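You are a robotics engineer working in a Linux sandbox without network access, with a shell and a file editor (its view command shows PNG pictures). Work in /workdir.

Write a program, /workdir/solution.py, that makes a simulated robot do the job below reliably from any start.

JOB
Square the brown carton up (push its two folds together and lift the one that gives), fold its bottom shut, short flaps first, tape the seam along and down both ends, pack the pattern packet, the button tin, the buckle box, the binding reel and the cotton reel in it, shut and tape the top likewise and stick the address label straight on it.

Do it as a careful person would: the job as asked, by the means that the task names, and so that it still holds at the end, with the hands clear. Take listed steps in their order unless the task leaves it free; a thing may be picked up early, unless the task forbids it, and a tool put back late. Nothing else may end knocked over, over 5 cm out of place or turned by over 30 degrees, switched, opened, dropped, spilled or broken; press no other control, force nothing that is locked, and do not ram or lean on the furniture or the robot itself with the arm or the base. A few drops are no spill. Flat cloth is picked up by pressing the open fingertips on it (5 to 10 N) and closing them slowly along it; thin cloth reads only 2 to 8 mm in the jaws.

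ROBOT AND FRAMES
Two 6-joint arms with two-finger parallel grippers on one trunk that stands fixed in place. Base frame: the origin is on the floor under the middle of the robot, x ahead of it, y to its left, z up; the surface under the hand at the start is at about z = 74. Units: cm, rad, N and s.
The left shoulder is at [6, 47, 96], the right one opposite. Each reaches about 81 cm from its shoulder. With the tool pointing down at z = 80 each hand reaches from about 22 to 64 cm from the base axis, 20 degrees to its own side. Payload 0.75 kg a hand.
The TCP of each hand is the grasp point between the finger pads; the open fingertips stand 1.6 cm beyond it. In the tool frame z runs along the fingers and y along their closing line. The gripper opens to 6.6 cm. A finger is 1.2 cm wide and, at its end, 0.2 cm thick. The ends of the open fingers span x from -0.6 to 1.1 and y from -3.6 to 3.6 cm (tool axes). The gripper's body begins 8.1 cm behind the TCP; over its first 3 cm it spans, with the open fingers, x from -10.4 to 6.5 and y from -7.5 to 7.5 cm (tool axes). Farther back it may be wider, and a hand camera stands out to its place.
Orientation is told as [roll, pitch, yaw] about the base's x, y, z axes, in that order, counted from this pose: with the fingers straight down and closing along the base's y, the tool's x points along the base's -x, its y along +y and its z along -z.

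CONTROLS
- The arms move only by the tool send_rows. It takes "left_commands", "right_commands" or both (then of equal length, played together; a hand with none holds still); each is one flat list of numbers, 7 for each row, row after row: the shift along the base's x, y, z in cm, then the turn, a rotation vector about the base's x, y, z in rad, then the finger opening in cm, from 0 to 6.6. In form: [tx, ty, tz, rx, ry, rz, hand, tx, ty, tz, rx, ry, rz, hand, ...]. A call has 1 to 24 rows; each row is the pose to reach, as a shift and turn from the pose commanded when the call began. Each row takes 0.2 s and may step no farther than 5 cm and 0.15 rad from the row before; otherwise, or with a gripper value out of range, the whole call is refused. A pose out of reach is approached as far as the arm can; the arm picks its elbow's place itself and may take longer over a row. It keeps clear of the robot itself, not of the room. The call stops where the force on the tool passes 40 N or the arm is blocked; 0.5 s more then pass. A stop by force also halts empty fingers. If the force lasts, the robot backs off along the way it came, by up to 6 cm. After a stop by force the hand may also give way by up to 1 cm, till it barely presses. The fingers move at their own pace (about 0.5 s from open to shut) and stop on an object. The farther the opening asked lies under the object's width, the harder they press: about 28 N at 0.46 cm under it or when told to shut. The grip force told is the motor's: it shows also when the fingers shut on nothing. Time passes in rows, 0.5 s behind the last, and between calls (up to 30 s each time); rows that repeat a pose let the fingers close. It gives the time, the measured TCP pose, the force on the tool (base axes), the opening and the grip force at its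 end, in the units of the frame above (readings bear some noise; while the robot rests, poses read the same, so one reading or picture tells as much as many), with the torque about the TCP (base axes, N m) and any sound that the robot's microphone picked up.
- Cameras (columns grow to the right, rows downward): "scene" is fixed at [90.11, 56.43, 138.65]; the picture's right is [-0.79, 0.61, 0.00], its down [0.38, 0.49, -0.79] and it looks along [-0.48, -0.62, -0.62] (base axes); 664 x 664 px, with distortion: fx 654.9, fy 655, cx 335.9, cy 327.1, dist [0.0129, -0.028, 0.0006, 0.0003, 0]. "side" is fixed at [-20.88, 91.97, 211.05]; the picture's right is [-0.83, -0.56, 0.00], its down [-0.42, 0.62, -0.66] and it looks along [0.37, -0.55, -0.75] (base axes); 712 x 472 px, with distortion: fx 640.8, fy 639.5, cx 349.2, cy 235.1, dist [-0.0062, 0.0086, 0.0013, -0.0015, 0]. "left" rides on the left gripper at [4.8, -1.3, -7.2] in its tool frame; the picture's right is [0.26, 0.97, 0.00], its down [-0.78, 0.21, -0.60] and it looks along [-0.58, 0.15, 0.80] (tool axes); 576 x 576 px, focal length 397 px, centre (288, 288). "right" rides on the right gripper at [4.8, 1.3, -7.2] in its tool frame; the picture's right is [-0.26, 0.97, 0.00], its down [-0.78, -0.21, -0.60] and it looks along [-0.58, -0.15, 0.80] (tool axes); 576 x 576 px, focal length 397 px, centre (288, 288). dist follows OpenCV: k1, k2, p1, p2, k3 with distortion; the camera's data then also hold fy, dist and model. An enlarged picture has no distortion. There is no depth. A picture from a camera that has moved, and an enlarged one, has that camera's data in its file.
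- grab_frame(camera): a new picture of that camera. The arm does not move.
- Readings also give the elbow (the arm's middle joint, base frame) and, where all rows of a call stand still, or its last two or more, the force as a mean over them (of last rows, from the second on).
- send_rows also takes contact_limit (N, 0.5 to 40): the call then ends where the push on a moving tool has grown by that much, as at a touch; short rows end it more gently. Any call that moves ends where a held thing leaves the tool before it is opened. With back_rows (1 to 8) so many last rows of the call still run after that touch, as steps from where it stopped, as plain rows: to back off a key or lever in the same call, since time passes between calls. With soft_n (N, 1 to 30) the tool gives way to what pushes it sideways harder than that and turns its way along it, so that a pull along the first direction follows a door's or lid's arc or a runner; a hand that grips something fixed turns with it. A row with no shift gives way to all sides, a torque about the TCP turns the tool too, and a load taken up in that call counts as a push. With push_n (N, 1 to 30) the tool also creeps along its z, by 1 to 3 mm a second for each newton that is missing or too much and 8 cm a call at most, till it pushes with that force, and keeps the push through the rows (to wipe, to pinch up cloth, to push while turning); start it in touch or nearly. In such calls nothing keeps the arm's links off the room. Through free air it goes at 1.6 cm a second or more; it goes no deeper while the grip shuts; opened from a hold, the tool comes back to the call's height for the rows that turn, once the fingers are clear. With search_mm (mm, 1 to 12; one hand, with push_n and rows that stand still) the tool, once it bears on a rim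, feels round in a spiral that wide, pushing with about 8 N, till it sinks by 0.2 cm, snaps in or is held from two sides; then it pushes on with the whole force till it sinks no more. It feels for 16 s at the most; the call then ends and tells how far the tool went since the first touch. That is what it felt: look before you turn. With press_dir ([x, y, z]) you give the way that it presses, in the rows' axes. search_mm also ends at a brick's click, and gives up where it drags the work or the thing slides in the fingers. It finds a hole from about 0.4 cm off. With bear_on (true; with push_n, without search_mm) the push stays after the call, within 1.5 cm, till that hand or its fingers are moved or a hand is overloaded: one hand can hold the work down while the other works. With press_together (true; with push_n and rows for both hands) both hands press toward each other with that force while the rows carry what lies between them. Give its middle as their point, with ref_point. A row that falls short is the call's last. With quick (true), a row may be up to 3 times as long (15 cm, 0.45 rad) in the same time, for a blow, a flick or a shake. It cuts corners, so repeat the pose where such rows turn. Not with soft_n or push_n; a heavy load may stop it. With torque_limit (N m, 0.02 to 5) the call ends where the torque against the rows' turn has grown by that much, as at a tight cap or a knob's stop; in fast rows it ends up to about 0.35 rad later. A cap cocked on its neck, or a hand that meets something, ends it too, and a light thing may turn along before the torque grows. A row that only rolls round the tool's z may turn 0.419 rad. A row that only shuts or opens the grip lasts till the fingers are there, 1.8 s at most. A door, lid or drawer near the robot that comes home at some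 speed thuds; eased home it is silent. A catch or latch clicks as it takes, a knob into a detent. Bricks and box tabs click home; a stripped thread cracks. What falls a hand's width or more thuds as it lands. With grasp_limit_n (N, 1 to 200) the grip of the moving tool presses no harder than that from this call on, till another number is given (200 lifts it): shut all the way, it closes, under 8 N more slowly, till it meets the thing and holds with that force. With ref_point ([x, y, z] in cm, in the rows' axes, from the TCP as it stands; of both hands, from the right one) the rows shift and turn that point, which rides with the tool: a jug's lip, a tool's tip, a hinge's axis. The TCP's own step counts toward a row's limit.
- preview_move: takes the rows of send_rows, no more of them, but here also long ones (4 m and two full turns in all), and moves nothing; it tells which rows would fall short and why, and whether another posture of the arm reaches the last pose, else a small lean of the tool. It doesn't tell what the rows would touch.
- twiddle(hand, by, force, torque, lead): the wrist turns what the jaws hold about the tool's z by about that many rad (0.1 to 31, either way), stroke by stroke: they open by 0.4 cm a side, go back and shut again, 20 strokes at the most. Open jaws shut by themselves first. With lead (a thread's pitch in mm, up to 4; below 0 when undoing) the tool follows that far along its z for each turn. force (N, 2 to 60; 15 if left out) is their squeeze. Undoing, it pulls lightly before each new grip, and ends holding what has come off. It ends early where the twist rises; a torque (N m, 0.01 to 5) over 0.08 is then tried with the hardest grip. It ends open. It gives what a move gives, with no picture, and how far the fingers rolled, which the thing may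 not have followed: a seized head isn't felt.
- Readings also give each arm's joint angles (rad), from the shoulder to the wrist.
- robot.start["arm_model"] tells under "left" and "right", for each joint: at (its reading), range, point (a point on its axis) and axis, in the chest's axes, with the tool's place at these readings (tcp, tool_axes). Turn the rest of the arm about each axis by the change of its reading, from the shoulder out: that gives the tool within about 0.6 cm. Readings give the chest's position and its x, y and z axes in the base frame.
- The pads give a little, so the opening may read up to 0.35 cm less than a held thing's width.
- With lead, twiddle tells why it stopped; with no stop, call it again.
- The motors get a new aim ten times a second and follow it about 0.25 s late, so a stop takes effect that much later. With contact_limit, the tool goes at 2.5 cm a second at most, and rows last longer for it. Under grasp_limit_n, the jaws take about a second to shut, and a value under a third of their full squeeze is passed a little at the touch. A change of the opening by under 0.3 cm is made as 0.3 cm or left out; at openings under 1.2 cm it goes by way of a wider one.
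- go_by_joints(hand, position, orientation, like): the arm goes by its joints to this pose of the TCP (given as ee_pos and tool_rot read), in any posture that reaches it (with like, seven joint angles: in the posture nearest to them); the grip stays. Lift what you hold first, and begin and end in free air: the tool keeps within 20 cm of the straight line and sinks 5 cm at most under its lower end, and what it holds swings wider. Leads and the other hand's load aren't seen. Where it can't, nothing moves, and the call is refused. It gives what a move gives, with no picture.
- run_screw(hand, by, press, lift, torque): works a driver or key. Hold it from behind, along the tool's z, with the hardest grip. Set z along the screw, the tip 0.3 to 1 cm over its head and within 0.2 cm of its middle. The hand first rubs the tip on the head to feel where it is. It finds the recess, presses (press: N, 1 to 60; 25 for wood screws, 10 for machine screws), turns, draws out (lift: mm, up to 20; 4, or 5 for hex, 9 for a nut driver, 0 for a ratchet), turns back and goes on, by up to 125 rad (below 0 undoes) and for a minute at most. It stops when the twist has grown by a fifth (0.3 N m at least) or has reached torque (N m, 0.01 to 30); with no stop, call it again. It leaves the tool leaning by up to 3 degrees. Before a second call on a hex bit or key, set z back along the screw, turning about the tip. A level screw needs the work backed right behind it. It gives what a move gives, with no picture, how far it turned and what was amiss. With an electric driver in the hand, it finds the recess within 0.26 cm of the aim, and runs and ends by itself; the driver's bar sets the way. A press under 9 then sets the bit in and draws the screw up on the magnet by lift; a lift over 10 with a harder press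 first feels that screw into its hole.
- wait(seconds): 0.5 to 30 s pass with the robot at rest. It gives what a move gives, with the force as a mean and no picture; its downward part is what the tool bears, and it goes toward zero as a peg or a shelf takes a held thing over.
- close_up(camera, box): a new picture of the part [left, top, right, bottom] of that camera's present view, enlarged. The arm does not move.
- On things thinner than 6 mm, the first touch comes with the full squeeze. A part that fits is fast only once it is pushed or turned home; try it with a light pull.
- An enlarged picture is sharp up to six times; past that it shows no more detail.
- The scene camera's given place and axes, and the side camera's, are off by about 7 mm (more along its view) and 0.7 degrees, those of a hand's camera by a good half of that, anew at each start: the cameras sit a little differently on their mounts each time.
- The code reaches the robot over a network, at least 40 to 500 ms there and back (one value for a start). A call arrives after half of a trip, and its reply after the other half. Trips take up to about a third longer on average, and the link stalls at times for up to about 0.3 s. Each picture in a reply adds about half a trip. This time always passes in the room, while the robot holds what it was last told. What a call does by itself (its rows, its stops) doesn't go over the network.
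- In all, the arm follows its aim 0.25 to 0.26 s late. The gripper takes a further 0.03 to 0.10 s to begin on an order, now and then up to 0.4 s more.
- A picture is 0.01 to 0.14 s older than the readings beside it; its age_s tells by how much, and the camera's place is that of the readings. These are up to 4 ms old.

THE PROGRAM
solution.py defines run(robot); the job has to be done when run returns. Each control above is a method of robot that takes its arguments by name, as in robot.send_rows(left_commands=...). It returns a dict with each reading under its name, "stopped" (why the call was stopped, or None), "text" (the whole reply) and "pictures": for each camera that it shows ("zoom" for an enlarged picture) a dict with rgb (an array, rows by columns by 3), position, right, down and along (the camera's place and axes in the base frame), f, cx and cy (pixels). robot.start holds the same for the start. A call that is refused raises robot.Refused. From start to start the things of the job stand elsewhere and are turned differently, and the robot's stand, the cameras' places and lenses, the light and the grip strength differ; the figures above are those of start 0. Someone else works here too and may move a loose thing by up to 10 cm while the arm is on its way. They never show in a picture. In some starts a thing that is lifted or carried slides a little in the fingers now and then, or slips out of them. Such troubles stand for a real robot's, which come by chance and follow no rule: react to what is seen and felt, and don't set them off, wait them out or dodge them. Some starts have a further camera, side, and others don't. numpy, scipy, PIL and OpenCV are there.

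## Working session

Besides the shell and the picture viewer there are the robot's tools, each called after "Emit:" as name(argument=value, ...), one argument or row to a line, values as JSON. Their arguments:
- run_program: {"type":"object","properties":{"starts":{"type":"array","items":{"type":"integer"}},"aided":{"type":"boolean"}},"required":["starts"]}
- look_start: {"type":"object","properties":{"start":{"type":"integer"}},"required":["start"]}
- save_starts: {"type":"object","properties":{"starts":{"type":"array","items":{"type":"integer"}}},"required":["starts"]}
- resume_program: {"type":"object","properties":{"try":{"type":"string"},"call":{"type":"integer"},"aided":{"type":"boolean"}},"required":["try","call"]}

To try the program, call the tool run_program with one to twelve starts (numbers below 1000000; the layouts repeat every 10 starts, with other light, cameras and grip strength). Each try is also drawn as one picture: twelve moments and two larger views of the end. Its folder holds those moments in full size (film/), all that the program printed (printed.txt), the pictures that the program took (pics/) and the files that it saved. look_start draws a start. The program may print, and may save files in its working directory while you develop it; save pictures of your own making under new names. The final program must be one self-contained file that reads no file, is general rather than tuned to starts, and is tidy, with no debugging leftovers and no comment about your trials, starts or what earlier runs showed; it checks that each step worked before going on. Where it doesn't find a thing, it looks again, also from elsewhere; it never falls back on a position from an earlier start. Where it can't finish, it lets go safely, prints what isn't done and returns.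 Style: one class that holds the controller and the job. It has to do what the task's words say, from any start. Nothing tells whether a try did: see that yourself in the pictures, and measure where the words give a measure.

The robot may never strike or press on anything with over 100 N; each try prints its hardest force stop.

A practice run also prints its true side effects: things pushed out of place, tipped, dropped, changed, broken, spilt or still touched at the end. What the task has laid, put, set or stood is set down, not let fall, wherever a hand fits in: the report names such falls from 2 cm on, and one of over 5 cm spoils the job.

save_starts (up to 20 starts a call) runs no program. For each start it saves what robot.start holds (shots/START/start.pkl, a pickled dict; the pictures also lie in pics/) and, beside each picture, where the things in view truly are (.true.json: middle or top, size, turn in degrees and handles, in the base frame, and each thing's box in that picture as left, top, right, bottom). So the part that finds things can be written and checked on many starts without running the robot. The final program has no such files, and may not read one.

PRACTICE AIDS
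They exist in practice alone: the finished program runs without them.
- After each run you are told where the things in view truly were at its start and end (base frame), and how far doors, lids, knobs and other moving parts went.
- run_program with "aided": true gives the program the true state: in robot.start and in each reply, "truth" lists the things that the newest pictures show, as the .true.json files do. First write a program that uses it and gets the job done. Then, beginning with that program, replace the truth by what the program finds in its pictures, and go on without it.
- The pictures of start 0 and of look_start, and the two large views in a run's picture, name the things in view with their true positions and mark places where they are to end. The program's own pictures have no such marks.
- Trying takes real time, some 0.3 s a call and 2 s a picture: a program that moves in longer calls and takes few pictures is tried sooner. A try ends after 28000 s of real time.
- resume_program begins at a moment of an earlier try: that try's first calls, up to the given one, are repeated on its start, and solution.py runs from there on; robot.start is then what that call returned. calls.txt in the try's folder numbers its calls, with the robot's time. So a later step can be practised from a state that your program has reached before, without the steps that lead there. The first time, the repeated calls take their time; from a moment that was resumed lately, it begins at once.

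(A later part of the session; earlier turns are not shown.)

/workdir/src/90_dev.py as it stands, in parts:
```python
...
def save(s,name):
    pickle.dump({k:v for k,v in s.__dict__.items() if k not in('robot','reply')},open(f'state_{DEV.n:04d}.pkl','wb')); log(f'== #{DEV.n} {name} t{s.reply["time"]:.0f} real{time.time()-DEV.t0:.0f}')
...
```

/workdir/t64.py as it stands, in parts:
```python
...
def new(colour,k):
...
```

Emit:
run_program(
  starts=[1012,1013,1014,1015,1016,1017,1018,1019,1020,1021,1022,1023],
)

```text
start 1012: the program ran to its end; ended at 856 s after 493 calls; force stops 0; side effects: none; picture: runs/082_start1012/film.png
truly, at the start (base frame, cm): brown carton middle [33.8, 10.3, 74.2], turned -79.0 degrees; pattern packet middle [55.6, 39.4, 75.9], turned -146.0 degrees; brown carton inside top [29.4, 9.4, 81.8], turned -79.0 degrees; button tin middle [54.8, 49.6, 76.1], turned -150.0 degrees; buckle box middle [47.1, 45.0, 76.0], turned -158.0 degrees; binding reel middle [50.5, 57.0, 76.0], turned -150.0 degrees; cotton reel middle [42.7, 52.4, 77.4], turned -150.0 degrees; address label middle [42.4, -40.0, 82.4], turned -95.0 degrees; brown carton back wall middle [36.7, -4.4, 75.1], turned to 178.0 degrees (shut 90.0, open 0.0); brown carton back bottom flap middle [28.0, -6.2, 75.1], turned to 0.0 degrees (shut 90.0, open 0.0); brown carton back top flap middle [45.4, -2.7, 75.1], turned to 0.0 degrees (shut 90.0, open 0.0); brown carton left wall middle [33.1, 13.7, 74.8], turned to 2.0 degrees (shut 90.0, open 0.0); brown carton front bottom flap middle [25.1, 8.5, 74.2], turned to 0.0 degrees (shut 90.0, open 0.0); brown carton front top flap middle [42.5, 12.0, 74.2], turned to 0.0 degrees (shut 90.0, open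 0.0); brown carton left bottom flap middle [24.8, 12.1, 74.8], turned to 0.0 degrees (shut 90.0, open 0.0); brown carton left top flap middle [41.5, 15.3, 74.8], turned to 0.0 degrees (shut 90.0, open 0.0)
truly, at the end (base frame, cm): brown carton middle [44.0, -0.5, 79.2], turned -31.0 degrees; pattern packet middle [37.9, -5.8, 75.7], turned -32.0 degrees; button tin middle [41.0, -8.1, 77.9], turned -150.0 degrees; buckle box middle [35.7, -4.8, 77.8], turned 149.0 degrees; binding reel middle [40.6, -7.7, 80.2], turned -165.0 degrees; cotton reel middle [45.7, -10.9, 77.2], turned -77.0 degrees; address label middle [38.1, -9.4, 84.5], turned -122.0 degrees; label feeder middle [45.0, -40.2, 78.6], turned -95.0 degrees; goods board middle [50.2, 48.7, 74.4], turned -150.0 degrees; packing tool board middle [40.5, -33.0, 74.4], turned -95.0 degrees; red tape gun middle [41.1, -27.0, 77.8], turned 5.0 degrees
truly, parts that move: brown carton back wall turns from 90 (shut) to 0 (open) degrees: 178 at the start, 45 to 178 on the way, 91.3 at the end; brown carton back bottom flap turns from 90 (shut) to 0 (open) degrees: 0 at the start, -6.7 to 90.3 on the way, 90 at the end; brown carton back top flap turns from 90 (shut) to 0 (open) degrees: 0 at the start, -43.1 to 90.4 on the way, 90.2 at the end; brown carton left wall turns from 90 (shut) to 0 (open) degrees: 2 at the start, 2 to 135 on the way, 88.7 at the end; brown carton front bottom flap turns from 90 (shut) to 0 (open) degrees: 0 at the start, -1.4 to 90.3 on the way, 90 at the end; brown carton front top flap turns from 90 (shut) to 0 (open) degrees: 0 at the start, -42.2 to 90.3 on the way, 90.2 at the end; brown carton left bottom flap turns from 90 (shut) to 0 (open) degrees: 0 at the start, 0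 to 127.5 on the way, 89.7 at the end; brown carton left top flap turns from 90 (shut) to 0 (open) degrees: 0 at the start, 0 to 128.3 on the way, 89.9 at the end
The carton is packed, taped and labelled.

start 1013: the program ran to its end; ended at 873 s after 494 calls; force stops 0; side effects: none; picture: runs/082_start1013/film.png
truly, at the start (base frame, cm): brown carton middle [43.0, 3.5, 74.2], turned -90.0 degrees; pattern packet middle [67.8, 29.9, 75.9], turned -129.0 degrees; brown carton inside top [38.5, 3.5, 81.8], turned -90.0 degrees; button tin middle [64.1, 39.5, 76.1], turned -133.0 degrees; buckle box middle [58.0, 32.9, 76.0], turned -141.0 degrees; binding reel middle [57.8, 45.4, 76.0], turned -133.0 degrees; cotton reel middle [51.7, 38.8, 77.4], turned -133.0 degrees; address label middle [47.5, -45.8, 82.4], turned -90.0 degrees; brown carton back bottom flap middle [34.1, -11.5, 75.1], turned to 0.0 degrees (shut 90.0, open 0.0); brown carton front bottom flap middle [34.1, 3.5, 74.2], turned to 0.0 degrees (shut 90.0, open 0.0); brown carton left bottom flap middle [34.5, 7.0, 74.8], turned to 0.0 degrees (shut 90.0, open 0.0); brown carton back wall middle [43.0, -11.5, 75.1], turned to 178.0 degrees (shut 90.0, open 0.0); brown carton left wall middle [43.0, 7.0, 74.8], turned to 2.0 degrees (shut 90.0, open 0.0); brown carton back top flap middle [51.9, -11.5, 75.1], turned to 0.0 degrees (shut 90.0, open 0.0); goods board middle [59.9, 37.3, 74.4], turned -133.0 degrees; brown carton front top flap middle [51.9, 3.5, 74.2], turned to 0.0 degrees (shut 90.0, open 0.0)
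truly, at the end (base frame, cm): brown carton middle [43.4, 1.4, 79.2], turned -30.0 degrees; pattern packet middle [37.6, -4.3, 75.7], turned -28.0 degrees; brown carton inside top [39.6, -5.3, 74.8], turned -30.0 degrees; button tin middle [40.9, -6.2, 77.9], turned -116.0 degrees; buckle box middle [35.4, -3.0, 77.8], turned -29.0 degrees; binding reel middle [40.5, -6.0, 80.2], turned -148.0 degrees; cotton reel middle [45.5, -8.7, 77.2], turned -75.0 degrees; address label middle [38.1, -8.2, 84.5], turned -120.0 degrees; label feeder middle [50.1, -45.8, 78.6], turned -90.0 degrees; packing tool board middle [45.0, -39.0, 74.4], turned -90.0 degrees; red tape gun middle [45.0, -33.1, 77.8], turned 9.0 degrees
truly, parts that move: brown carton back bottom flap turns from 90 (shut) to 0 (open) degrees: 0 at the start, -6.5 to 90.3 on the way, 90 at the end; brown carton front bottom flap turns from 90 (shut) to 0 (open) degrees: 0 at the start, -1.3 to 90.3 on the way, 90 at the end; brown carton left bottom flap turns from 90 (shut) to 0 (open) degrees: 0 at the start, 0 to 127.2 on the way, 89.7 at the end; brown carton back wall turns from 90 (shut) to 0 (open) degrees: 178 at the start, 45 to 178 on the way, 91.2 at the end; brown carton left wall turns from 90 (shut) to 0 (open) degrees: 2 at the start, 2 to 135 on the way, 88.8 at the end; brown carton back top flap turns from 90 (shut) to 0 (open) degrees: 0 at the start, -40.7 to 90.4 on the way, 90.2 at the end; brown carton front top flap turns from 90 (shut) to 0 (open) degrees: 0 at the start, -40.5 to 90.3 on the way, 90.2 at the end; brown carton left top flap turns from 90 (shut) to 0 (open) degrees: 0 at the start, 0 to 128.8 on the way, 89.9 at the end
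The carton is packed, taped and labelled.

start 1014: the program ran to its end; ended at 990 s after 508 calls; force stops 0; side effects: none; picture: runs/082_start1014/film.png
truly, at the start (base frame, cm): brown carton middle [42.8, 3.5, 74.2], turned -68.0 degrees; pattern packet middle [40.3, 42.8, 75.9], turned 75.0 degrees; brown carton inside top [38.7, 1.8, 81.8], turned -68.0 degrees; button tin middle [47.6, 35.6, 76.1], turned 71.0 degrees; buckle box middle [50.5, 44.1, 76.0], turned 63.0 degrees; binding reel middle [55.7, 32.8, 76.0], turned 71.0 degrees; cotton reel middle [58.6, 41.3, 77.4], turned 71.0 degrees; address label middle [48.9, -46.9, 82.4], turned -93.0 degrees; brown carton back bottom flap middle [40.1, -13.7, 75.1], turned to 0.0 degrees (shut 90.0, open 0.0); brown carton front bottom flap middle [34.6, 0.2, 74.2], turned to 0.0 degrees (shut 90.0, open 0.0); brown carton left bottom flap middle [33.6, 3.6, 74.8], turned to 0.0 degrees (shut 90.0, open 0.0); brown carton back wall middle [48.4, -10.5, 75.1], turned to 178.0 degrees (shut 90.0, open 0.0); goods board middle [50.5, 39.3, 74.4], turned 71.0 degrees; brown carton left wall middle [41.5, 6.7, 74.8], turned to 2.0 degrees (shut 90.0, open 0.0); brown carton back top flap middle [56.6, -7.2, 75.1], turned to 0.0 degrees (shut 90.0, open 0.0); brown carton front top flap middle [51.1, 6.7, 74.2], turned to 0.0 degrees (shut 90.0, open 0.0)
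truly, at the end (base frame, cm): brown carton middle [44.2, 0.9, 79.2], turned -29.0 degrees; pattern packet middle [38.4, -4.5, 75.7], turned 150.0 degrees; brown carton inside top [40.5, -5.8, 74.8], turned -29.0 degrees; button tin middle [41.9, -6.6, 77.9], turned 87.0 degrees; buckle box middle [36.1, -3.5, 77.8], turned 152.0 degrees; binding reel middle [41.2, -6.2, 80.2], turned -3.0 degrees; cotton reel middle [46.9, -9.4, 77.2], turned 86.0 degrees; address label middle [39.2, -8.4, 84.5], turned -119.0 degrees; label feeder middle [51.5, -47.0, 78.6], turned -93.0 degrees; packing tool board middle [46.7, -40.0, 74.4], turned -93.0 degrees; red tape gun middle [46.9, -33.7, 77.8], turned 9.0 degrees; goods board middle [50.5, 39.3, 74.4], turned 71.0 degrees
truly, parts that move: brown carton back bottom flap turns from 90 (shut) to 0 (open) degrees: 0 at the start, -5.8 to 90.3 on the way, 90 at the end; brown carton front bottom flap turns from 90 (shut) to 0 (open) degrees: 0 at the start, -1.7 to 90.3 on the way, 90 at the end; brown carton left bottom flap turns from 90 (shut) to 0 (open) degrees: 0 at the start, 0 to 127.1 on the way, 89.7 at the end; brown carton back wall turns from 90 (shut) to 0 (open) degrees: 178 at the start, 45 to 178 on the way, 91.3 at the end; brown carton left wall turns from 90 (shut) to 0 (open) degrees: 2 at the start, 2 to 135 on the way, 88.7 at the end; brown carton back top flap turns from 90 (shut) to 0 (open) degrees: 0 at the start, -43.8 to 90.4 on the way, 90.2 at the end; brown carton front top flap turns from 90 (shut) to 0 (open) degrees: 0 at the start, -38.1 to 90.3 on the way, 90.2 at the end; brown carton left top flap turns from 90 (shut) to 0 (open) degrees: 0 at the start, 0 to 128.4 on the way, 89.9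 at the end
The carton is packed, taped and labelled.

start 1015: the program ran to its end; ended at 1066 s after 563 calls; force stops 0; side effects: none; picture: runs/082_start1015/film.png
truly, at the start (base frame, cm): pattern packet middle [43.7, 44.4, 75.9], turned 98.0 degrees; brown carton inside top [32.7, 15.5, 81.8], turned -90.0 degrees; button tin middle [53.2, 40.4, 76.1], turned 94.0 degrees; buckle box middle [52.6, 49.4, 76.0], turned 86.0 degrees; binding reel middle [61.7, 41.0, 76.0], turned 94.0 degrees; cotton reel middle [61.2, 50.0, 77.4], turned 94.0 degrees; address label middle [51.3, -39.7, 82.4], turned -91.0 degrees; brown carton back wall middle [37.1, 0.5, 75.1], turned to 178.0 degrees (shut 90.0, open 0.0); brown carton back bottom flap middle [28.2, 0.5, 75.1], turned to 0.0 degrees (shut 90.0, open 0.0); brown carton back top flap middle [46.0, 0.4, 75.1], turned to 0.0 degrees (shut 90.0, open 0.0); brown carton front bottom flap middle [28.3, 15.5, 74.2], turned to 0.0 degrees (shut 90.0, open 0.0); brown carton left wall middle [37.2, 19.0, 74.8], turned to 2.0 degrees (shut 90.0, open 0.0); brown carton front top flap middle [46.1, 15.4, 74.2], turned to 0.0 degrees (shut 90.0, open 0.0); brown carton left bottom flap middle [28.7, 19.0, 74.8], turned to 0.0 degrees (shut 90.0, open 0.0); brown carton left top flap middle [45.7, 18.9, 74.8], turned to 0.0 degrees (shut 90.0, open 0.0); carton leaflet middle [67.9, 9.2, 87.3], turned -85.0 degrees
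truly, at the end (base frame, cm): brown carton middle [45.0, -0.1, 79.2], turned -29.0 degrees; pattern packet middle [39.2, -6.0, 75.7], turned 151.0 degrees; button tin middle [42.5, -8.0, 77.9], turned 124.0 degrees; buckle box middle [36.5, -4.6, 77.8], turned 151.0 degrees; binding reel middle [42.2, -7.9, 80.2], turned 79.0 degrees; cotton reel middle [47.6, -10.5, 77.2], turned 109.0 degrees; address label middle [39.5, -9.6, 84.5], turned -120.0 degrees; label feeder middle [53.9, -39.8, 78.6], turned -91.0 degrees; goods board middle [54.5, 45.0, 74.4], turned 94.0 degrees; packing tool board middle [48.8, -32.9, 74.4], turned -91.0 degrees; red tape gun middle [48.8, -27.0, 77.8], turned 8.0 degrees
truly, parts that move: brown carton back wall turns from 90 (shut) to 0 (open) degrees: 178 at the start, 45 to 178 on the way, 91.1 at the end; brown carton back bottom flap turns from 90 (shut) to 0 (open) degrees: 0 at the start, -5.7 to 90.3 on the way, 90 at the end; brown carton back top flap turns from 90 (shut) to 0 (open) degrees: 0 at the start, -44.6 to 90.4 on the way, 90.1 at the end; brown carton front bottom flap turns from 90 (shut) to 0 (open) degrees: 0 at the start, -0.8 to 90.3 on the way, 90 at the end; brown carton left wall turns from 90 (shut) to 0 (open) degrees: 2 at the start, 2 to 135 on the way, 88.9 at the end; brown carton front top flap turns from 90 (shut) to 0 (open) degrees: 0 at the start, -42.9 to 90.3 on the way, 90.2 at the end; brown carton left bottom flap turns from 90 (shut) to 0 (open) degrees: 0 at the start, 0 to 127.2 on the way, 89.7 at the end; brown carton left top flap turns from 90 (shut) to 0 (open) degrees: 0 at the start, 0 to 128.5 on the way, 89.9 at the end
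The carton is packed, taped and labelled.

start 1016: the program ran to its end; ended at 842 s after 515 calls; force stops 0; side effects: none; picture: runs/082_start1016/film.png
truly, at the start (base frame, cm): brown carton middle [45.3, 10.4, 74.2], turned -87.0 degrees; pattern packet middle [59.3, 35.2, 75.9], turned -84.0 degrees; brown carton inside top [40.8, 10.1, 81.8], turned -87.0 degrees; button tin middle [50.0, 39.4, 76.1], turned -88.0 degrees; buckle box middle [50.3, 30.4, 76.0], turned -96.0 degrees; binding reel middle [41.4, 39.1, 76.0], turned -88.0 degrees; cotton reel middle [41.7, 30.1, 77.4], turned -88.0 degrees; address label middle [54.8, -41.4, 82.4], turned -86.0 degrees; brown carton back bottom flap middle [37.2, -5.1, 75.1], turned to 0.0 degrees (shut 90.0, open 0.0); brown carton front bottom flap middle [36.4, 9.9, 74.2], turned to 0.0 degrees (shut 90.0, open 0.0); brown carton back wall middle [46.1, -4.6, 75.1], turned to 178.0 degrees (shut 90.0, open 0.0); brown carton left bottom flap middle [36.6, 13.4, 74.8], turned to 0.0 degrees (shut 90.0, open 0.0); brown carton left wall middle [45.1, 13.9, 74.8], turned to 2.0 degrees (shut 90.0, open 0.0); brown carton back top flap middle [55.0, -4.1, 75.1], turned to 0.0 degrees (shut 90.0, open 0.0); goods board middle [48.5, 34.8, 74.4], turned -88.0 degrees; brown carton front top flap middle [54.2, 10.9, 74.2], turned to 0.0 degrees (shut 90.0, open 0.0)
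truly, at the end (base frame, cm): brown carton middle [43.4, 0.7, 79.2], turned -27.0 degrees; pattern packet middle [37.5, -5.0, 75.7], turned -27.0 degrees; button tin middle [41.2, -7.1, 77.9], turned -68.0 degrees; buckle box middle [35.3, -4.2, 77.8], turned -26.0 degrees; binding reel middle [40.5, -7.0, 80.2], turned -69.0 degrees; cotton reel middle [46.4, -9.6, 77.2], turned -22.0 degrees; address label middle [38.6, -8.7, 84.5], turned -116.0 degrees; goods board middle [48.5, 34.8, 74.4], turned -88.0 degrees; label feeder middle [57.4, -41.2, 78.6], turned -86.0 degrees; packing tool board middle [51.9, -34.7, 74.4], turned -86.0 degrees
truly, parts that move: brown carton back bottom flap turns from 90 (shut) to 0 (open) degrees: 0 at the start, -5.8 to 90.3 on the way, 90 at the end; brown carton front bottom flap turns from 90 (shut) to 0 (open) degrees: 0 at the start, -1.5 to 90.3 on the way, 90 at the end; brown carton back wall turns from 90 (shut) to 0 (open) degrees: 178 at the start, 45 to 178 on the way, 90.8 at the end; brown carton left bottom flap turns from 90 (shut) to 0 (open) degrees: 0 at the start, 0 to 127.5 on the way, 89.7 at the end; brown carton left wall turns from 90 (shut) to 0 (open) degrees: 2 at the start, 2 to 135 on the way, 89.2 at the end; brown carton back top flap turns from 90 (shut) to 0 (open) degrees: 0 at the start, -40.1 to 90.4 on the way, 90.2 at the end; brown carton front top flap turns from 90 (shut) to 0 (open) degrees: 0 at the start, -41.4 to 90.3 on the way, 90.2 at the end; brown carton left top flap turns from 90 (shut) to 0 (open) degrees: 0 at the start, 0 to 128.7 on the way, 89.9 at the end
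The carton is packed, taped and labelled.

start 1017: the program ran to its end; ended at 934 s after 498 calls; force stops 0; side effects: none; picture: runs/082_start1017/film.png
truly, at the start (base frame, cm): brown carton middle [39.0, 0.1, 74.2], turned -99.0 degrees; pattern packet middle [54.8, 49.2, 75.9], turned -7.0 degrees; brown carton inside top [34.6, 0.8, 81.8], turned -99.0 degrees; button tin middle [48.7, 41.0, 76.1], turned -11.0 degrees; buckle box middle [57.6, 39.4, 76.0], turned -19.0 degrees; binding reel middle [47.2, 32.6, 76.0], turned -11.0 degrees; cotton reel middle [56.0, 30.9, 77.4], turned -11.0 degrees; address label middle [46.8, -48.1, 82.4], turned -90.0 degrees; goods board middle [52.9, 38.6, 74.4], turned -11.0 degrees; brown carton front bottom flap middle [30.2, 1.5, 74.2], turned to 0.0 degrees (shut 90.0, open 0.0); brown carton back bottom flap middle [27.9, -13.3, 75.1], turned to 0.0 degrees (shut 90.0, open 0.0); brown carton left bottom flap middle [31.1, 4.9, 74.8], turned to 0.0 degrees (shut 90.0, open 0.0); brown carton back wall middle [36.7, -14.7, 75.1], turned to 178.0 degrees (shut 90.0, open 0.0); brown carton left wall middle [39.5, 3.6, 74.8], turned to 2.0 degrees (shut 90.0, open 0.0); brown carton left top flap middle [47.9, 2.3, 74.8], turned to 0.0 degrees (shut 90.0, open 0.0); brown carton front top flap middle [47.7, -1.2, 74.2], turned to 0.0 degrees (shut 90.0, open 0.0)
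truly, at the end (base frame, cm): brown carton middle [44.0, 1.7, 79.2], turned -29.0 degrees; pattern packet middle [38.7, -3.9, 75.7], turned -29.0 degrees; brown carton inside top [40.3, -5.0, 74.8], turned -29.0 degrees; button tin middle [41.8, -5.8, 77.9], turned 6.0 degrees; binding reel middle [41.3, -5.6, 80.2], turned 6.0 degrees; cotton reel middle [47.0, -8.3, 77.2], turned 4.0 degrees; address label middle [38.8, -7.5, 84.5], turned -119.0 degrees; label feeder middle [49.4, -48.2, 78.6], turned -90.0 degrees; packing tool board middle [44.4, -41.3, 74.4], turned -90.0 degrees; red tape gun middle [44.6, -35.3, 77.8], turned 8.0 degrees; goods board middle [52.9, 38.6, 74.4], turned -11.0 degrees
truly, parts that move: brown carton front bottom flap turns from 90 (shut) to 0 (open) degrees: 0 at the start, -1.5 to 90.3 on the way, 90 at the end; brown carton back bottom flap turns from 90 (shut) to 0 (open) degrees: 0 at the start, -6.4 to 90.3 on the way, 90 at the end; brown carton left bottom flap turns from 90 (shut) to 0 (open) degrees: 0 at the start, 0 to 127.2 on the way, 89.7 at the end; brown carton back wall turns from 90 (shut) to 0 (open) degrees: 178 at the start, 45 to 178 on the way, 91.2 at the end; brown carton left wall turns from 90 (shut) to 0 (open) degrees: 2 at the start, 2 to 135 on the way, 88.8 at the end; brown carton left top flap turns from 90 (shut) to 0 (open) degrees: 0 at the start, 0 to 128.9 on the way, 89.9 at the end; brown carton front top flap turns from 90 (shut) to 0 (open) degrees: 0 at the start, -43.2 to 90.3 on the way, 90.2 at the end; brown carton back top flap turns from 90 (shut) to 0 (open) degrees: 0 at the start, -43.9 to 90.4 on the way, 90.2 at the end
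The carton is packed, taped and labelled.

start 1018: the program ran to its end; ended at 840 s after 525 calls; force stops 0; side effects: none; picture: runs/082_start1018/film.png
truly, at the start (base frame, cm): brown carton middle [38.6, 11.7, 74.2], turned -83.0 degrees; pattern packet middle [55.4, 38.2, 75.9], turned -105.0 degrees; brown carton inside top [34.1, 11.1, 81.8], turned -83.0 degrees; button tin middle [48.2, 45.4, 76.1], turned -109.0 degrees; buckle box middle [45.3, 36.9, 76.0], turned -117.0 degrees; binding reel middle [40.0, 48.2, 76.0], turned -109.0 degrees; cotton reel middle [37.1, 39.7, 77.4], turned -109.0 degrees; address label middle [47.0, -39.5, 82.4], turned -89.0 degrees; brown carton back bottom flap middle [31.6, -4.3, 75.1], turned to 0.0 degrees (shut 90.0, open 0.0); brown carton front bottom flap middle [29.7, 10.6, 74.2], turned to 0.0 degrees (shut 90.0, open 0.0); brown carton right bottom flap middle [32.4, -7.7, 74.4], turned to -0.0 degrees (shut 90.0, open 0.0); brown carton left bottom flap middle [29.7, 14.1, 74.8], turned to 0.0 degrees (shut 90.0, open 0.0); goods board middle [45.2, 41.7, 74.4], turned -109.0 degrees; brown carton back wall middle [40.4, -3.2, 75.1], turned to 178.0 degrees (shut 90.0, open 0.0); brown carton right wall middle [40.8, -6.7, 74.4], turned to 2.0 degrees (shut 90.0, open 0.0); brown carton left wall middle [38.1, 15.1, 74.8], turned to 2.0 degrees (shut 90.0, open 0.0)
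truly, at the end (base frame, cm): brown carton middle [43.7, 2.0, 79.2], turned -31.0 degrees; pattern packet middle [37.7, -3.4, 75.7], turned -32.0 degrees; button tin middle [41.1, -5.4, 77.9], turned -111.0 degrees; buckle box middle [35.7, -1.9, 77.8], turned -31.0 degrees; binding reel middle [40.8, -5.3, 80.2], turned -110.0 degrees; cotton reel middle [45.7, -8.1, 77.2], turned -7.0 degrees; address label middle [38.3, -7.3, 84.5], turned -121.0 degrees; goods board middle [45.2, 41.7, 74.4], turned -109.0 degrees; label feeder middle [49.6, -39.4, 78.6], turned -89.0 degrees; packing tool board middle [44.4, -32.7, 74.4], turned -89.0 degrees; red tape gun middle [44.1, -26.6, 77.8], turned 12.0 degrees
truly, parts that move: brown carton back bottom flap turns from 90 (shut) to 0 (open) degrees: 0 at the start, -6.7 to 90.3 on the way, 90 at the end; brown carton front bottom flap turns from 90 (shut) to 0 (open) degrees: 0 at the start, -1.9 to 90.3 on the way, 90 at the end; brown carton right bottom flap turns from 90 (shut) to 0 (open) degrees: -0 at the start, -0 to 127.2 on the way, 89.7 at the end; brown carton left bottom flap turns from 90 (shut) to 0 (open) degrees: 0 at the start, 0 to 127.4 on the way, 89.7 at the end; brown carton back wall turns from 90 (shut) to 0 (open) degrees: 178 at the start, 45 to 178 on the way, 91.2 at the end; brown carton right wall turns from 90 (shut) to 0 (open) degrees: 2 at the start, 2 to 135 on the way, 88.8 at the end; brown carton left wall turns from 90 (shut) to 0 (open) degrees: 2 at the start, 2 to 135 on the way, 88.8 at the end; brown carton left top flap turns from 90 (shut) to 0 (open) degrees: 0 at the start, 0 to 128.4 on the way, 89.9 at the end
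The carton is packed, taped and labelled.

start 1019: the program ran to its end; ended at 809 s after 501 calls; force stops 0; side effects: none; picture: runs/082_start1019/film.png
truly, at the start (base frame, cm): brown carton middle [39.8, -5.5, 74.2], turned -107.0 degrees; pattern packet middle [45.8, 26.0, 75.9], turned 138.0 degrees; brown carton inside top [35.5, -4.3, 81.8], turned -107.0 degrees; button tin middle [55.5, 29.1, 76.1], turned 134.0 degrees; buckle box middle [49.3, 35.6, 76.0], turned 126.0 degrees; binding reel middle [61.7, 35.1, 76.0], turned 134.0 degrees; cotton reel middle [55.5, 41.6, 77.4], turned 134.0 degrees; address label middle [46.0, -55.2, 82.4], turned -91.0 degrees; brown carton front bottom flap middle [31.3, -3.0, 74.2], turned to 0.0 degrees (shut 90.0, open 0.0); brown carton left bottom flap middle [32.7, 0.3, 74.8], turned to 0.0 degrees (shut 90.0, open 0.0); brown carton left wall middle [40.8, -2.2, 74.8], turned to 2.0 degrees (shut 90.0, open 0.0); brown carton back wall middle [35.5, -19.9, 75.1], turned to 178.0 degrees (shut 90.0, open 0.0); brown carton back bottom flap middle [27.0, -17.3, 75.1], turned to 0.0 degrees (shut 90.0, open 0.0); brown carton left top flap middle [48.9, -4.6, 74.8], turned to 0.0 degrees (shut 90.0, open 0.0); brown carton front top flap middle [48.3, -8.1, 74.2], turned to 0.0 degrees (shut 90.0, open 0.0); brown carton back top flap middle [44.0, -22.4, 75.1], turned to 0.0 degrees (shut 90.0, open 0.0)
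truly, at the end (base frame, cm): brown carton middle [44.0, 0.2, 79.2], turned -30.0 degrees; pattern packet middle [38.3, -5.5, 75.7], turned 150.0 degrees; brown carton inside top [40.2, -6.4, 74.8], turned -30.0 degrees; button tin middle [41.5, -7.7, 77.9], turned 164.0 degrees; buckle box middle [35.9, -4.4, 77.8], turned 150.0 degrees; binding reel middle [41.0, -7.3, 80.2], turned 149.0 degrees; cotton reel middle [46.1, -10.2, 77.2], turned 178.0 degrees; address label middle [38.6, -9.3, 84.5], turned -120.0 degrees; label feeder middle [48.6, -55.3, 78.6], turned -91.0 degrees; red tape gun middle [43.6, -42.0, 77.8], turned 10.0 degrees; packing tool board middle [43.6, -48.4, 74.4], turned -91.0 degrees; goods board middle [53.6, 33.5, 74.4], turned 134.0 degrees
truly, parts that move: brown carton front bottom flap turns from 90 (shut) to 0 (open) degrees: 0 at the start, -1.9 to 90.3 on the way, 90 at the end; brown carton left bottom flap turns from 90 (shut) to 0 (open) degrees: 0 at the start, 0 to 127.3 on the way, 89.7 at the end; brown carton left wall turns from 90 (shut) to 0 (open) degrees: 2 at the start, 2 to 135 on the way, 88.8 at the end; brown carton back wall turns from 90 (shut) to 0 (open) degrees: 178 at the start, 45 to 178 on the way, 91.2 at the end; brown carton back bottom flap turns from 90 (shut) to 0 (open) degrees: 0 at the start, -6 to 90.3 on the way, 90 at the end; brown carton left top flap turns from 90 (shut) to 0 (open) degrees: 0 at the start, 0 to 128.4 on the way, 89.9 at the end; brown carton front top flap turns from 90 (shut) to 0 (open) degrees: 0 at the start, -40.9 to 90.3 on the way, 90.2 at the end; brown carton back top flap turns from 90 (shut) to 0 (open) degrees: 0 at the start, -43.6 to 90.4 on the way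, 90.2 at the end
The carton is packed, taped and labelled.

start 1020: the program ran to its end; ended at 777 s after 501 calls; force stops 0; side effects: none; picture: runs/082_start1020/film.png
truly, at the start (base frame, cm): brown carton middle [40.7, -2.8, 74.2], turned -97.0 degrees; pattern packet middle [46.2, 17.1, 75.9], turned -180.0 degrees; brown carton inside top [36.2, -2.3, 81.8], turned -97.0 degrees; button tin middle [51.3, 26.0, 76.1], turned 176.0 degrees; buckle box middle [42.3, 26.6, 76.0], turned 168.0 degrees; binding reel middle [51.9, 34.6, 76.0], turned 176.0 degrees; cotton reel middle [42.9, 35.2, 77.4], turned 176.0 degrees; address label middle [48.9, -53.2, 82.4], turned -94.0 degrees; brown carton front bottom flap middle [31.8, -1.8, 74.2], turned to 0.0 degrees (shut 90.0, open 0.0); brown carton left bottom flap middle [32.6, 1.6, 74.8], turned to 0.0 degrees (shut 90.0, open 0.0); brown carton left wall middle [41.1, 0.6, 74.8], turned to 2.0 degrees (shut 90.0, open 0.0); brown carton back bottom flap middle [30.1, -16.7, 75.1], turned to 0.0 degrees (shut 90.0, open 0.0); brown carton back wall middle [39.0, -17.7, 75.1], turned to 178.0 degrees (shut 90.0, open 0.0); brown carton left top flap middle [49.5, -0.3, 74.8], turned to 0.0 degrees (shut 90.0, open 0.0); brown carton front top flap middle [49.5, -3.9, 74.2], turned to 0.0 degrees (shut 90.0, open 0.0); goods board middle [46.9, 27.9, 74.4], turned 176.0 degrees
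truly, at the end (base frame, cm): brown carton middle [43.7, 1.0, 79.2], turned -32.0 degrees; pattern packet middle [37.6, -4.4, 75.7], turned 148.0 degrees; brown carton inside top [39.6, -5.5, 74.8], turned -32.0 degrees; button tin middle [40.7, -6.2, 77.9], turned -155.0 degrees; buckle box middle [35.5, -3.2, 77.8], turned 149.0 degrees; binding reel middle [40.4, -6.2, 80.2], turned -170.0 degrees; cotton reel middle [45.5, -9.2, 77.2], turned -66.0 degrees; address label middle [38.2, -8.1, 84.5], turned -122.0 degrees; label feeder middle [51.5, -53.4, 78.6], turned -94.0 degrees; red tape gun middle [47.4, -40.7, 77.8], turned 1.0 degrees; packing tool board middle [47.0, -46.2, 74.4], turned -94.0 degrees; goods board middle [46.9, 27.9, 74.4], turned 176.0 degrees
truly, parts that move: brown carton front bottom flap turns from 90 (shut) to 0 (open) degrees: 0 at the start, -2.1 to 90.3 on the way, 90 at the end; brown carton left bottom flap turns from 90 (shut) to 0 (open) degrees: 0 at the start, 0 to 127.4 on the way, 89.7 at the end; brown carton left wall turns from 90 (shut) to 0 (open) degrees: 2 at the start, 2 to 135 on the way, 88.8 at the end; brown carton back bottom flap turns from 90 (shut) to 0 (open) degrees: 0 at the start, -5.9 to 90.3 on the way, 90 at the end; brown carton back wall turns from 90 (shut) to 0 (open) degrees: 178 at the start, 45 to 178 on the way, 91.2 at the end; brown carton left top flap turns from 90 (shut) to 0 (open) degrees: 0 at the start, 0 to 128.2 on the way, 89.9 at the end; brown carton front top flap turns from 90 (shut) to 0 (open) degrees: 0 at the start, -42.1 to 90.3 on the way, 90.2 at the end; brown carton back top flap turns from 90 (shut) to 0 (open) degrees: 0 at the start, -42.1 to 90.4 on the way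, 90.2 at the end
The carton is packed, taped and labelled.

start 1021: the program ran to its end; ended at 894 s after 566 calls; force stops 0; side effects: none; picture: runs/082_start1021/film.png
truly, at the start (base frame, cm): brown carton middle [44.7, -0.1, 74.2], turned -100.0 degrees; pattern packet middle [43.7, 30.0, 75.9], turned 135.0 degrees; brown carton inside top [40.3, 0.7, 81.8], turned -100.0 degrees; button tin middle [53.6, 32.7, 76.1], turned 131.0 degrees; buckle box middle [47.7, 39.5, 76.0], turned 123.0 degrees; binding reel middle [60.1, 38.3, 76.0], turned 131.0 degrees; cotton reel middle [54.2, 45.1, 77.4], turned 131.0 degrees; address label middle [51.3, -50.7, 82.4], turned -91.0 degrees; brown carton front bottom flap middle [35.9, 1.4, 74.2], turned to 0.0 degrees (shut 90.0, open 0.0); brown carton back bottom flap middle [33.3, -13.3, 75.1], turned to 0.0 degrees (shut 90.0, open 0.0); brown carton left bottom flap middle [36.9, 4.8, 74.8], turned to 0.0 degrees (shut 90.0, open 0.0); brown carton back wall middle [42.1, -14.9, 75.1], turned to 178.0 degrees (shut 90.0, open 0.0); brown carton left wall middle [45.3, 3.4, 74.8], turned to 2.0 degrees (shut 90.0, open 0.0); brown carton front top flap middle [53.4, -1.6, 74.2], turned to 0.0 degrees (shut 90.0, open 0.0); brown carton left top flap middle [53.6, 1.9, 74.8], turned to 0.0 degrees (shut 90.0, open 0.0); brown carton back top flap middle [50.8, -16.4, 75.1], turned to 0.0 degrees (shut 90.0, open 0.0)
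truly, at the end (base frame, cm): brown carton middle [43.5, 0.5, 79.2], turned -32.0 degrees; pattern packet middle [37.6, -4.9, 75.7], turned 149.0 degrees; buckle box middle [35.3, -3.7, 77.8], turned 149.0 degrees; binding reel middle [40.3, -6.7, 80.2], turned 101.0 degrees; cotton reel middle [45.5, -9.8, 77.2], turned 174.0 degrees; address label middle [38.0, -9.2, 84.5], turned -122.0 degrees; label feeder middle [53.9, -50.8, 78.6], turned -91.0 degrees; packing tool board middle [48.9, -43.9, 74.4], turned -91.0 degrees; red tape gun middle [48.2, -37.0, 77.8], turned 16.0 degrees; goods board middle [51.9, 37.1, 74.4], turned 131.0 degrees
truly, parts that move: brown carton front bottom flap turns from 90 (shut) to 0 (open) degrees: 0 at the start, -1.6 to 90.3 on the way, 90 at the end; brown carton back bottom flap turns from 90 (shut) to 0 (open) degrees: 0 at the start, -6.3 to 90.3 on the way, 90 at the end; brown carton left bottom flap turns from 90 (shut) to 0 (open) degrees: 0 at the start, 0 to 127.6 on the way, 89.7 at the end; brown carton back wall turns from 90 (shut) to 0 (open) degrees: 178 at the start, 45 to 178 on the way, 91 at the end; brown carton left wall turns from 90 (shut) to 0 (open) degrees: 2 at the start, 2 to 135 on the way, 89 at the end; brown carton front top flap turns from 90 (shut) to 0 (open) degrees: 0 at the start, -40.7 to 90.3 on the way, 90.2 at the end; brown carton left top flap turns from 90 (shut) to 0 (open) degrees: 0 at the start, 0 to 128.9 on the way, 89.9 at the end; brown carton back top flap turns from 90 (shut) to 0 (open) degrees: 0 at the start, -43 to 90.4 on the way, 90.2 at the end
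The carton is packed, taped and labelled.

start 1022: the program ran to its end; ended at 858 s after 513 calls; force stops 0; side effects: none; picture: runs/082_start1022/film.png
truly, at the start (base frame, cm): brown carton middle [33.8, 10.2, 74.2], turned -79.0 degrees; pattern packet middle [55.6, 39.4, 75.9], turned -146.0 degrees; brown carton inside top [29.5, 9.4, 81.8], turned -79.0 degrees; button tin middle [54.9, 49.6, 76.1], turned -150.0 degrees; buckle box middle [47.1, 45.0, 76.0], turned -158.0 degrees; binding reel middle [50.5, 57.0, 76.0], turned -150.0 degrees; cotton reel middle [42.7, 52.4, 77.4], turned -150.0 degrees; address label middle [42.4, -40.0, 82.4], turned -95.0 degrees; brown carton front bottom flap middle [25.1, 8.5, 74.2], turned to 0.0 degrees (shut 90.0, open 0.0); brown carton left bottom flap middle [24.8, 12.0, 74.8], turned to 0.0 degrees (shut 90.0, open 0.0); brown carton back bottom flap middle [28.0, -6.2, 75.1], turned to 0.0 degrees (shut 90.0, open 0.0); brown carton left wall middle [33.1, 13.7, 74.8], turned to 2.0 degrees (shut 90.0, open 0.0); brown carton back wall middle [36.7, -4.5, 75.1], turned to 178.0 degrees (shut 90.0, open 0.0); brown carton front top flap middle [42.5, 12.0, 74.2], turned to 0.0 degrees (shut 90.0, open 0.0); brown carton left top flap middle [41.5, 15.3, 74.8], turned to 0.0 degrees (shut 90.0, open 0.0); brown carton back top flap middle [45.4, -2.7, 75.1], turned to 0.0 degrees (shut 90.0, open 0.0)
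truly, at the end (base frame, cm): brown carton middle [43.1, -0.1, 79.2], turned -26.0 degrees; pattern packet middle [37.3, -5.6, 75.7], turned -26.0 degrees; brown carton inside top [39.8, -7.0, 74.8], turned -26.0 degrees; button tin middle [41.6, -7.9, 77.6], turned -161.0 degrees; buckle box middle [35.7, -4.7, 77.9], turned 154.0 degrees; binding reel middle [41.2, -7.3, 80.0], turned -142.0 degrees; cotton reel middle [45.8, -10.0, 77.2], turned -72.0 degrees; address label middle [38.3, -9.5, 84.5], turned -117.0 degrees; label feeder middle [45.1, -40.2, 78.6], turned -95.0 degrees; goods board middle [50.2, 48.7, 74.4], turned -150.0 degrees; packing tool board middle [40.6, -33.0, 74.4], turned -95.0 degrees; red tape gun middle [41.4, -26.8, 77.8], turned 6.0 degrees
truly, parts that move: brown carton front bottom flap turns from 90 (shut) to 0 (open) degrees: 0 at the start, -1.9 to 90.4 on the way, 90 at the end; brown carton left bottom flap turns from 90 (shut) to 0 (open) degrees: 0 at the start, 0 to 127.8 on the way, 89.7 at the end; brown carton back bottom flap turns from 90 (shut) to 0 (open) degrees: 0 at the start, -5.8 to 90.3 on the way, 90 at the end; brown carton left wall turns from 90 (shut) to 0 (open) degrees: 2 at the start, 2 to 135 on the way, 89.3 at the end; brown carton back wall turns from 90 (shut) to 0 (open) degrees: 178 at the start, 45 to 178 on the way, 90.7 at the end; brown carton front top flap turns from 90 (shut) to 0 (open) degrees: 0 at the start, -41.4 to 90.3 on the way, 90.2 at the end; brown carton left top flap turns from 90 (shut) to 0 (open) degrees: 0 at the start, 0 to 128.5 on the way, 89.9 at the end; brown carton back top flap turns from 90 (shut) to 0 (open) degrees: 0 at the start, -40.4 to 90.4 on the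 way, 90.2 at the end
The carton is packed, taped and labelled.

start 1023: the program ran to its end; ended at 817 s after 509 calls; force stops 0; side effects: none; picture: runs/082_start1023/film.png
truly, at the start (base frame, cm): brown carton middle [43.0, 3.5, 74.2], turned -90.0 degrees; pattern packet middle [67.8, 29.9, 75.9], turned -129.0 degrees; brown carton inside top [38.5, 3.5, 81.8], turned -90.0 degrees; button tin middle [64.1, 39.5, 76.1], turned -133.0 degrees; buckle box middle [58.0, 32.9, 76.0], turned -141.0 degrees; binding reel middle [57.9, 45.4, 76.0], turned -133.0 degrees; cotton reel middle [51.7, 38.8, 77.4], turned -133.0 degrees; address label middle [47.5, -45.8, 82.4], turned -90.0 degrees; brown carton front bottom flap middle [34.1, 3.5, 74.2], turned to 0.0 degrees (shut 90.0, open 0.0); brown carton left bottom flap middle [34.5, 7.0, 74.8], turned to 0.0 degrees (shut 90.0, open 0.0); brown carton back bottom flap middle [34.1, -11.5, 75.1], turned to 0.0 degrees (shut 90.0, open 0.0); brown carton left wall middle [43.0, 7.0, 74.8], turned to 2.0 degrees (shut 90.0, open 0.0); brown carton back wall middle [43.0, -11.5, 75.1], turned to 178.0 degrees (shut 90.0, open 0.0); brown carton front top flap middle [51.9, 3.5, 74.2], turned to 0.0 degrees (shut 90.0, open 0.0); brown carton left top flap middle [51.5, 7.0, 74.8], turned to 0.0 degrees (shut 90.0, open 0.0); brown carton back top flap middle [51.9, -11.5, 75.1], turned to 0.0 degrees (shut 90.0, open 0.0)
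truly, at the end (base frame, cm): brown carton middle [43.4, 0.6, 79.2], turned -28.0 degrees; pattern packet middle [37.7, -5.4, 75.7], turned -27.0 degrees; brown carton inside top [39.7, -6.2, 74.8], turned -28.0 degrees; button tin middle [41.2, -7.2, 77.9], turned -118.0 degrees; buckle box middle [35.3, -4.0, 77.8], turned -28.0 degrees; binding reel middle [40.7, -6.9, 80.2], turned -147.0 degrees; cotton reel middle [46.4, -9.8, 77.2], turned -88.0 degrees; address label middle [38.3, -9.0, 84.5], turned -119.0 degrees; label feeder middle [50.1, -45.8, 78.6], turned -90.0 degrees; packing tool board middle [45.0, -39.0, 74.4], turned -90.0 degrees; red tape gun middle [44.8, -32.9, 77.8], turned 12.0 degrees
truly, parts that move: brown carton front bottom flap turns from 90 (shut) to 0 (open) degrees: 0 at the start, -1.4 to 90.3 on the way, 90 at the end; brown carton left bottom flap turns from 90 (shut) to 0 (open) degrees: 0 at the start, 0 to 127.4 on the way, 89.7 at the end; brown carton back bottom flap turns from 90 (shut) to 0 (open) degrees: 0 at the start, -6.4 to 90.3 on the way, 90 at the end; brown carton left wall turns from 90 (shut) to 0 (open) degrees: 2 at the start, 2 to 135 on the way, 88.8 at the end; brown carton back wall turns from 90 (shut) to 0 (open) degrees: 178 at the start, 45 to 178 on the way, 91.2 at the end; brown carton front top flap turns from 90 (shut) to 0 (open) degrees: 0 at the start, -39.7 to 90.3 on the way, 90.2 at the end; brown carton left top flap turns from 90 (shut) to 0 (open) degrees: 0 at the start, 0 to 128.6 on the way, 89.9 at the end; brown carton back top flap turns from 90 (shut) to 0 (open) degrees: 0 at the start, -42.7 to 90.4 on the way, 90.2 at the end
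The carton is packed, taped and labelled.
```

```bash
cd /workdir; cmp solution.py old/final082.py && echo same; python3 - <<'EOF'
from PIL import Image, ImageDraw
import glob
sheet=Image.new('RGB',(1800,1350))
for i,s in enumerate(range(1012,1024)):
    fs=sorted(glob.glob(f'runs/082_start{s}/pics/*.png'))
    f=[x for x in fs if x.endswith('left.png')][-1]
    im=Image.open(f).convert('RGB').resize((450,450)); ImageDraw.Draw(im).text((4,4),f'{s} {f[-12:]}',fill='yellow')
    sheet.paste(im,((i%4)*450,(i//4)*450))
sheet.save('v/end082.png')
sheet=Image.new('RGB',(1800,1350))
for i,s in enumerate(range(1012,1024)):
    f=sorted(glob.glob(f'runs/082_start{s}/film/*.png'))[-1]
    im=Image.open(f).convert('RGB').resize((450,450)); ImageDraw.Draw(im).text((4,4),f'{s} {f[-12:]}',fill='yellow')
    sheet.paste(im,((i%4)*450,(i//4)*450))
sheet.save('v/film082.png')
EOF
for s in 1012 1014 1015 1016 1018 1021 1022; do echo $s $(awk '{print $4}' runs/082_start$s/calls.txt | sort | uniq -c | tr '\n' ' '); done
```

```text
same
1012 104 close_up 8 go_by_joints 52 grab_frame 329 send_rows
1014 110 close_up 8 go_by_joints 55 grab_frame 335 send_rows
1015 114 close_up 8 go_by_joints 60 grab_frame 381 send_rows
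1016 110 close_up 8 go_by_joints 55 grab_frame 342 send_rows
1018 108 close_up 8 go_by_joints 56 grab_frame 353 send_rows
1021 116 close_up 8 go_by_joints 60 grab_frame 382 send_rows
1022 108 close_up 8 go_by_joints 55 grab_frame 342 send_rows
```

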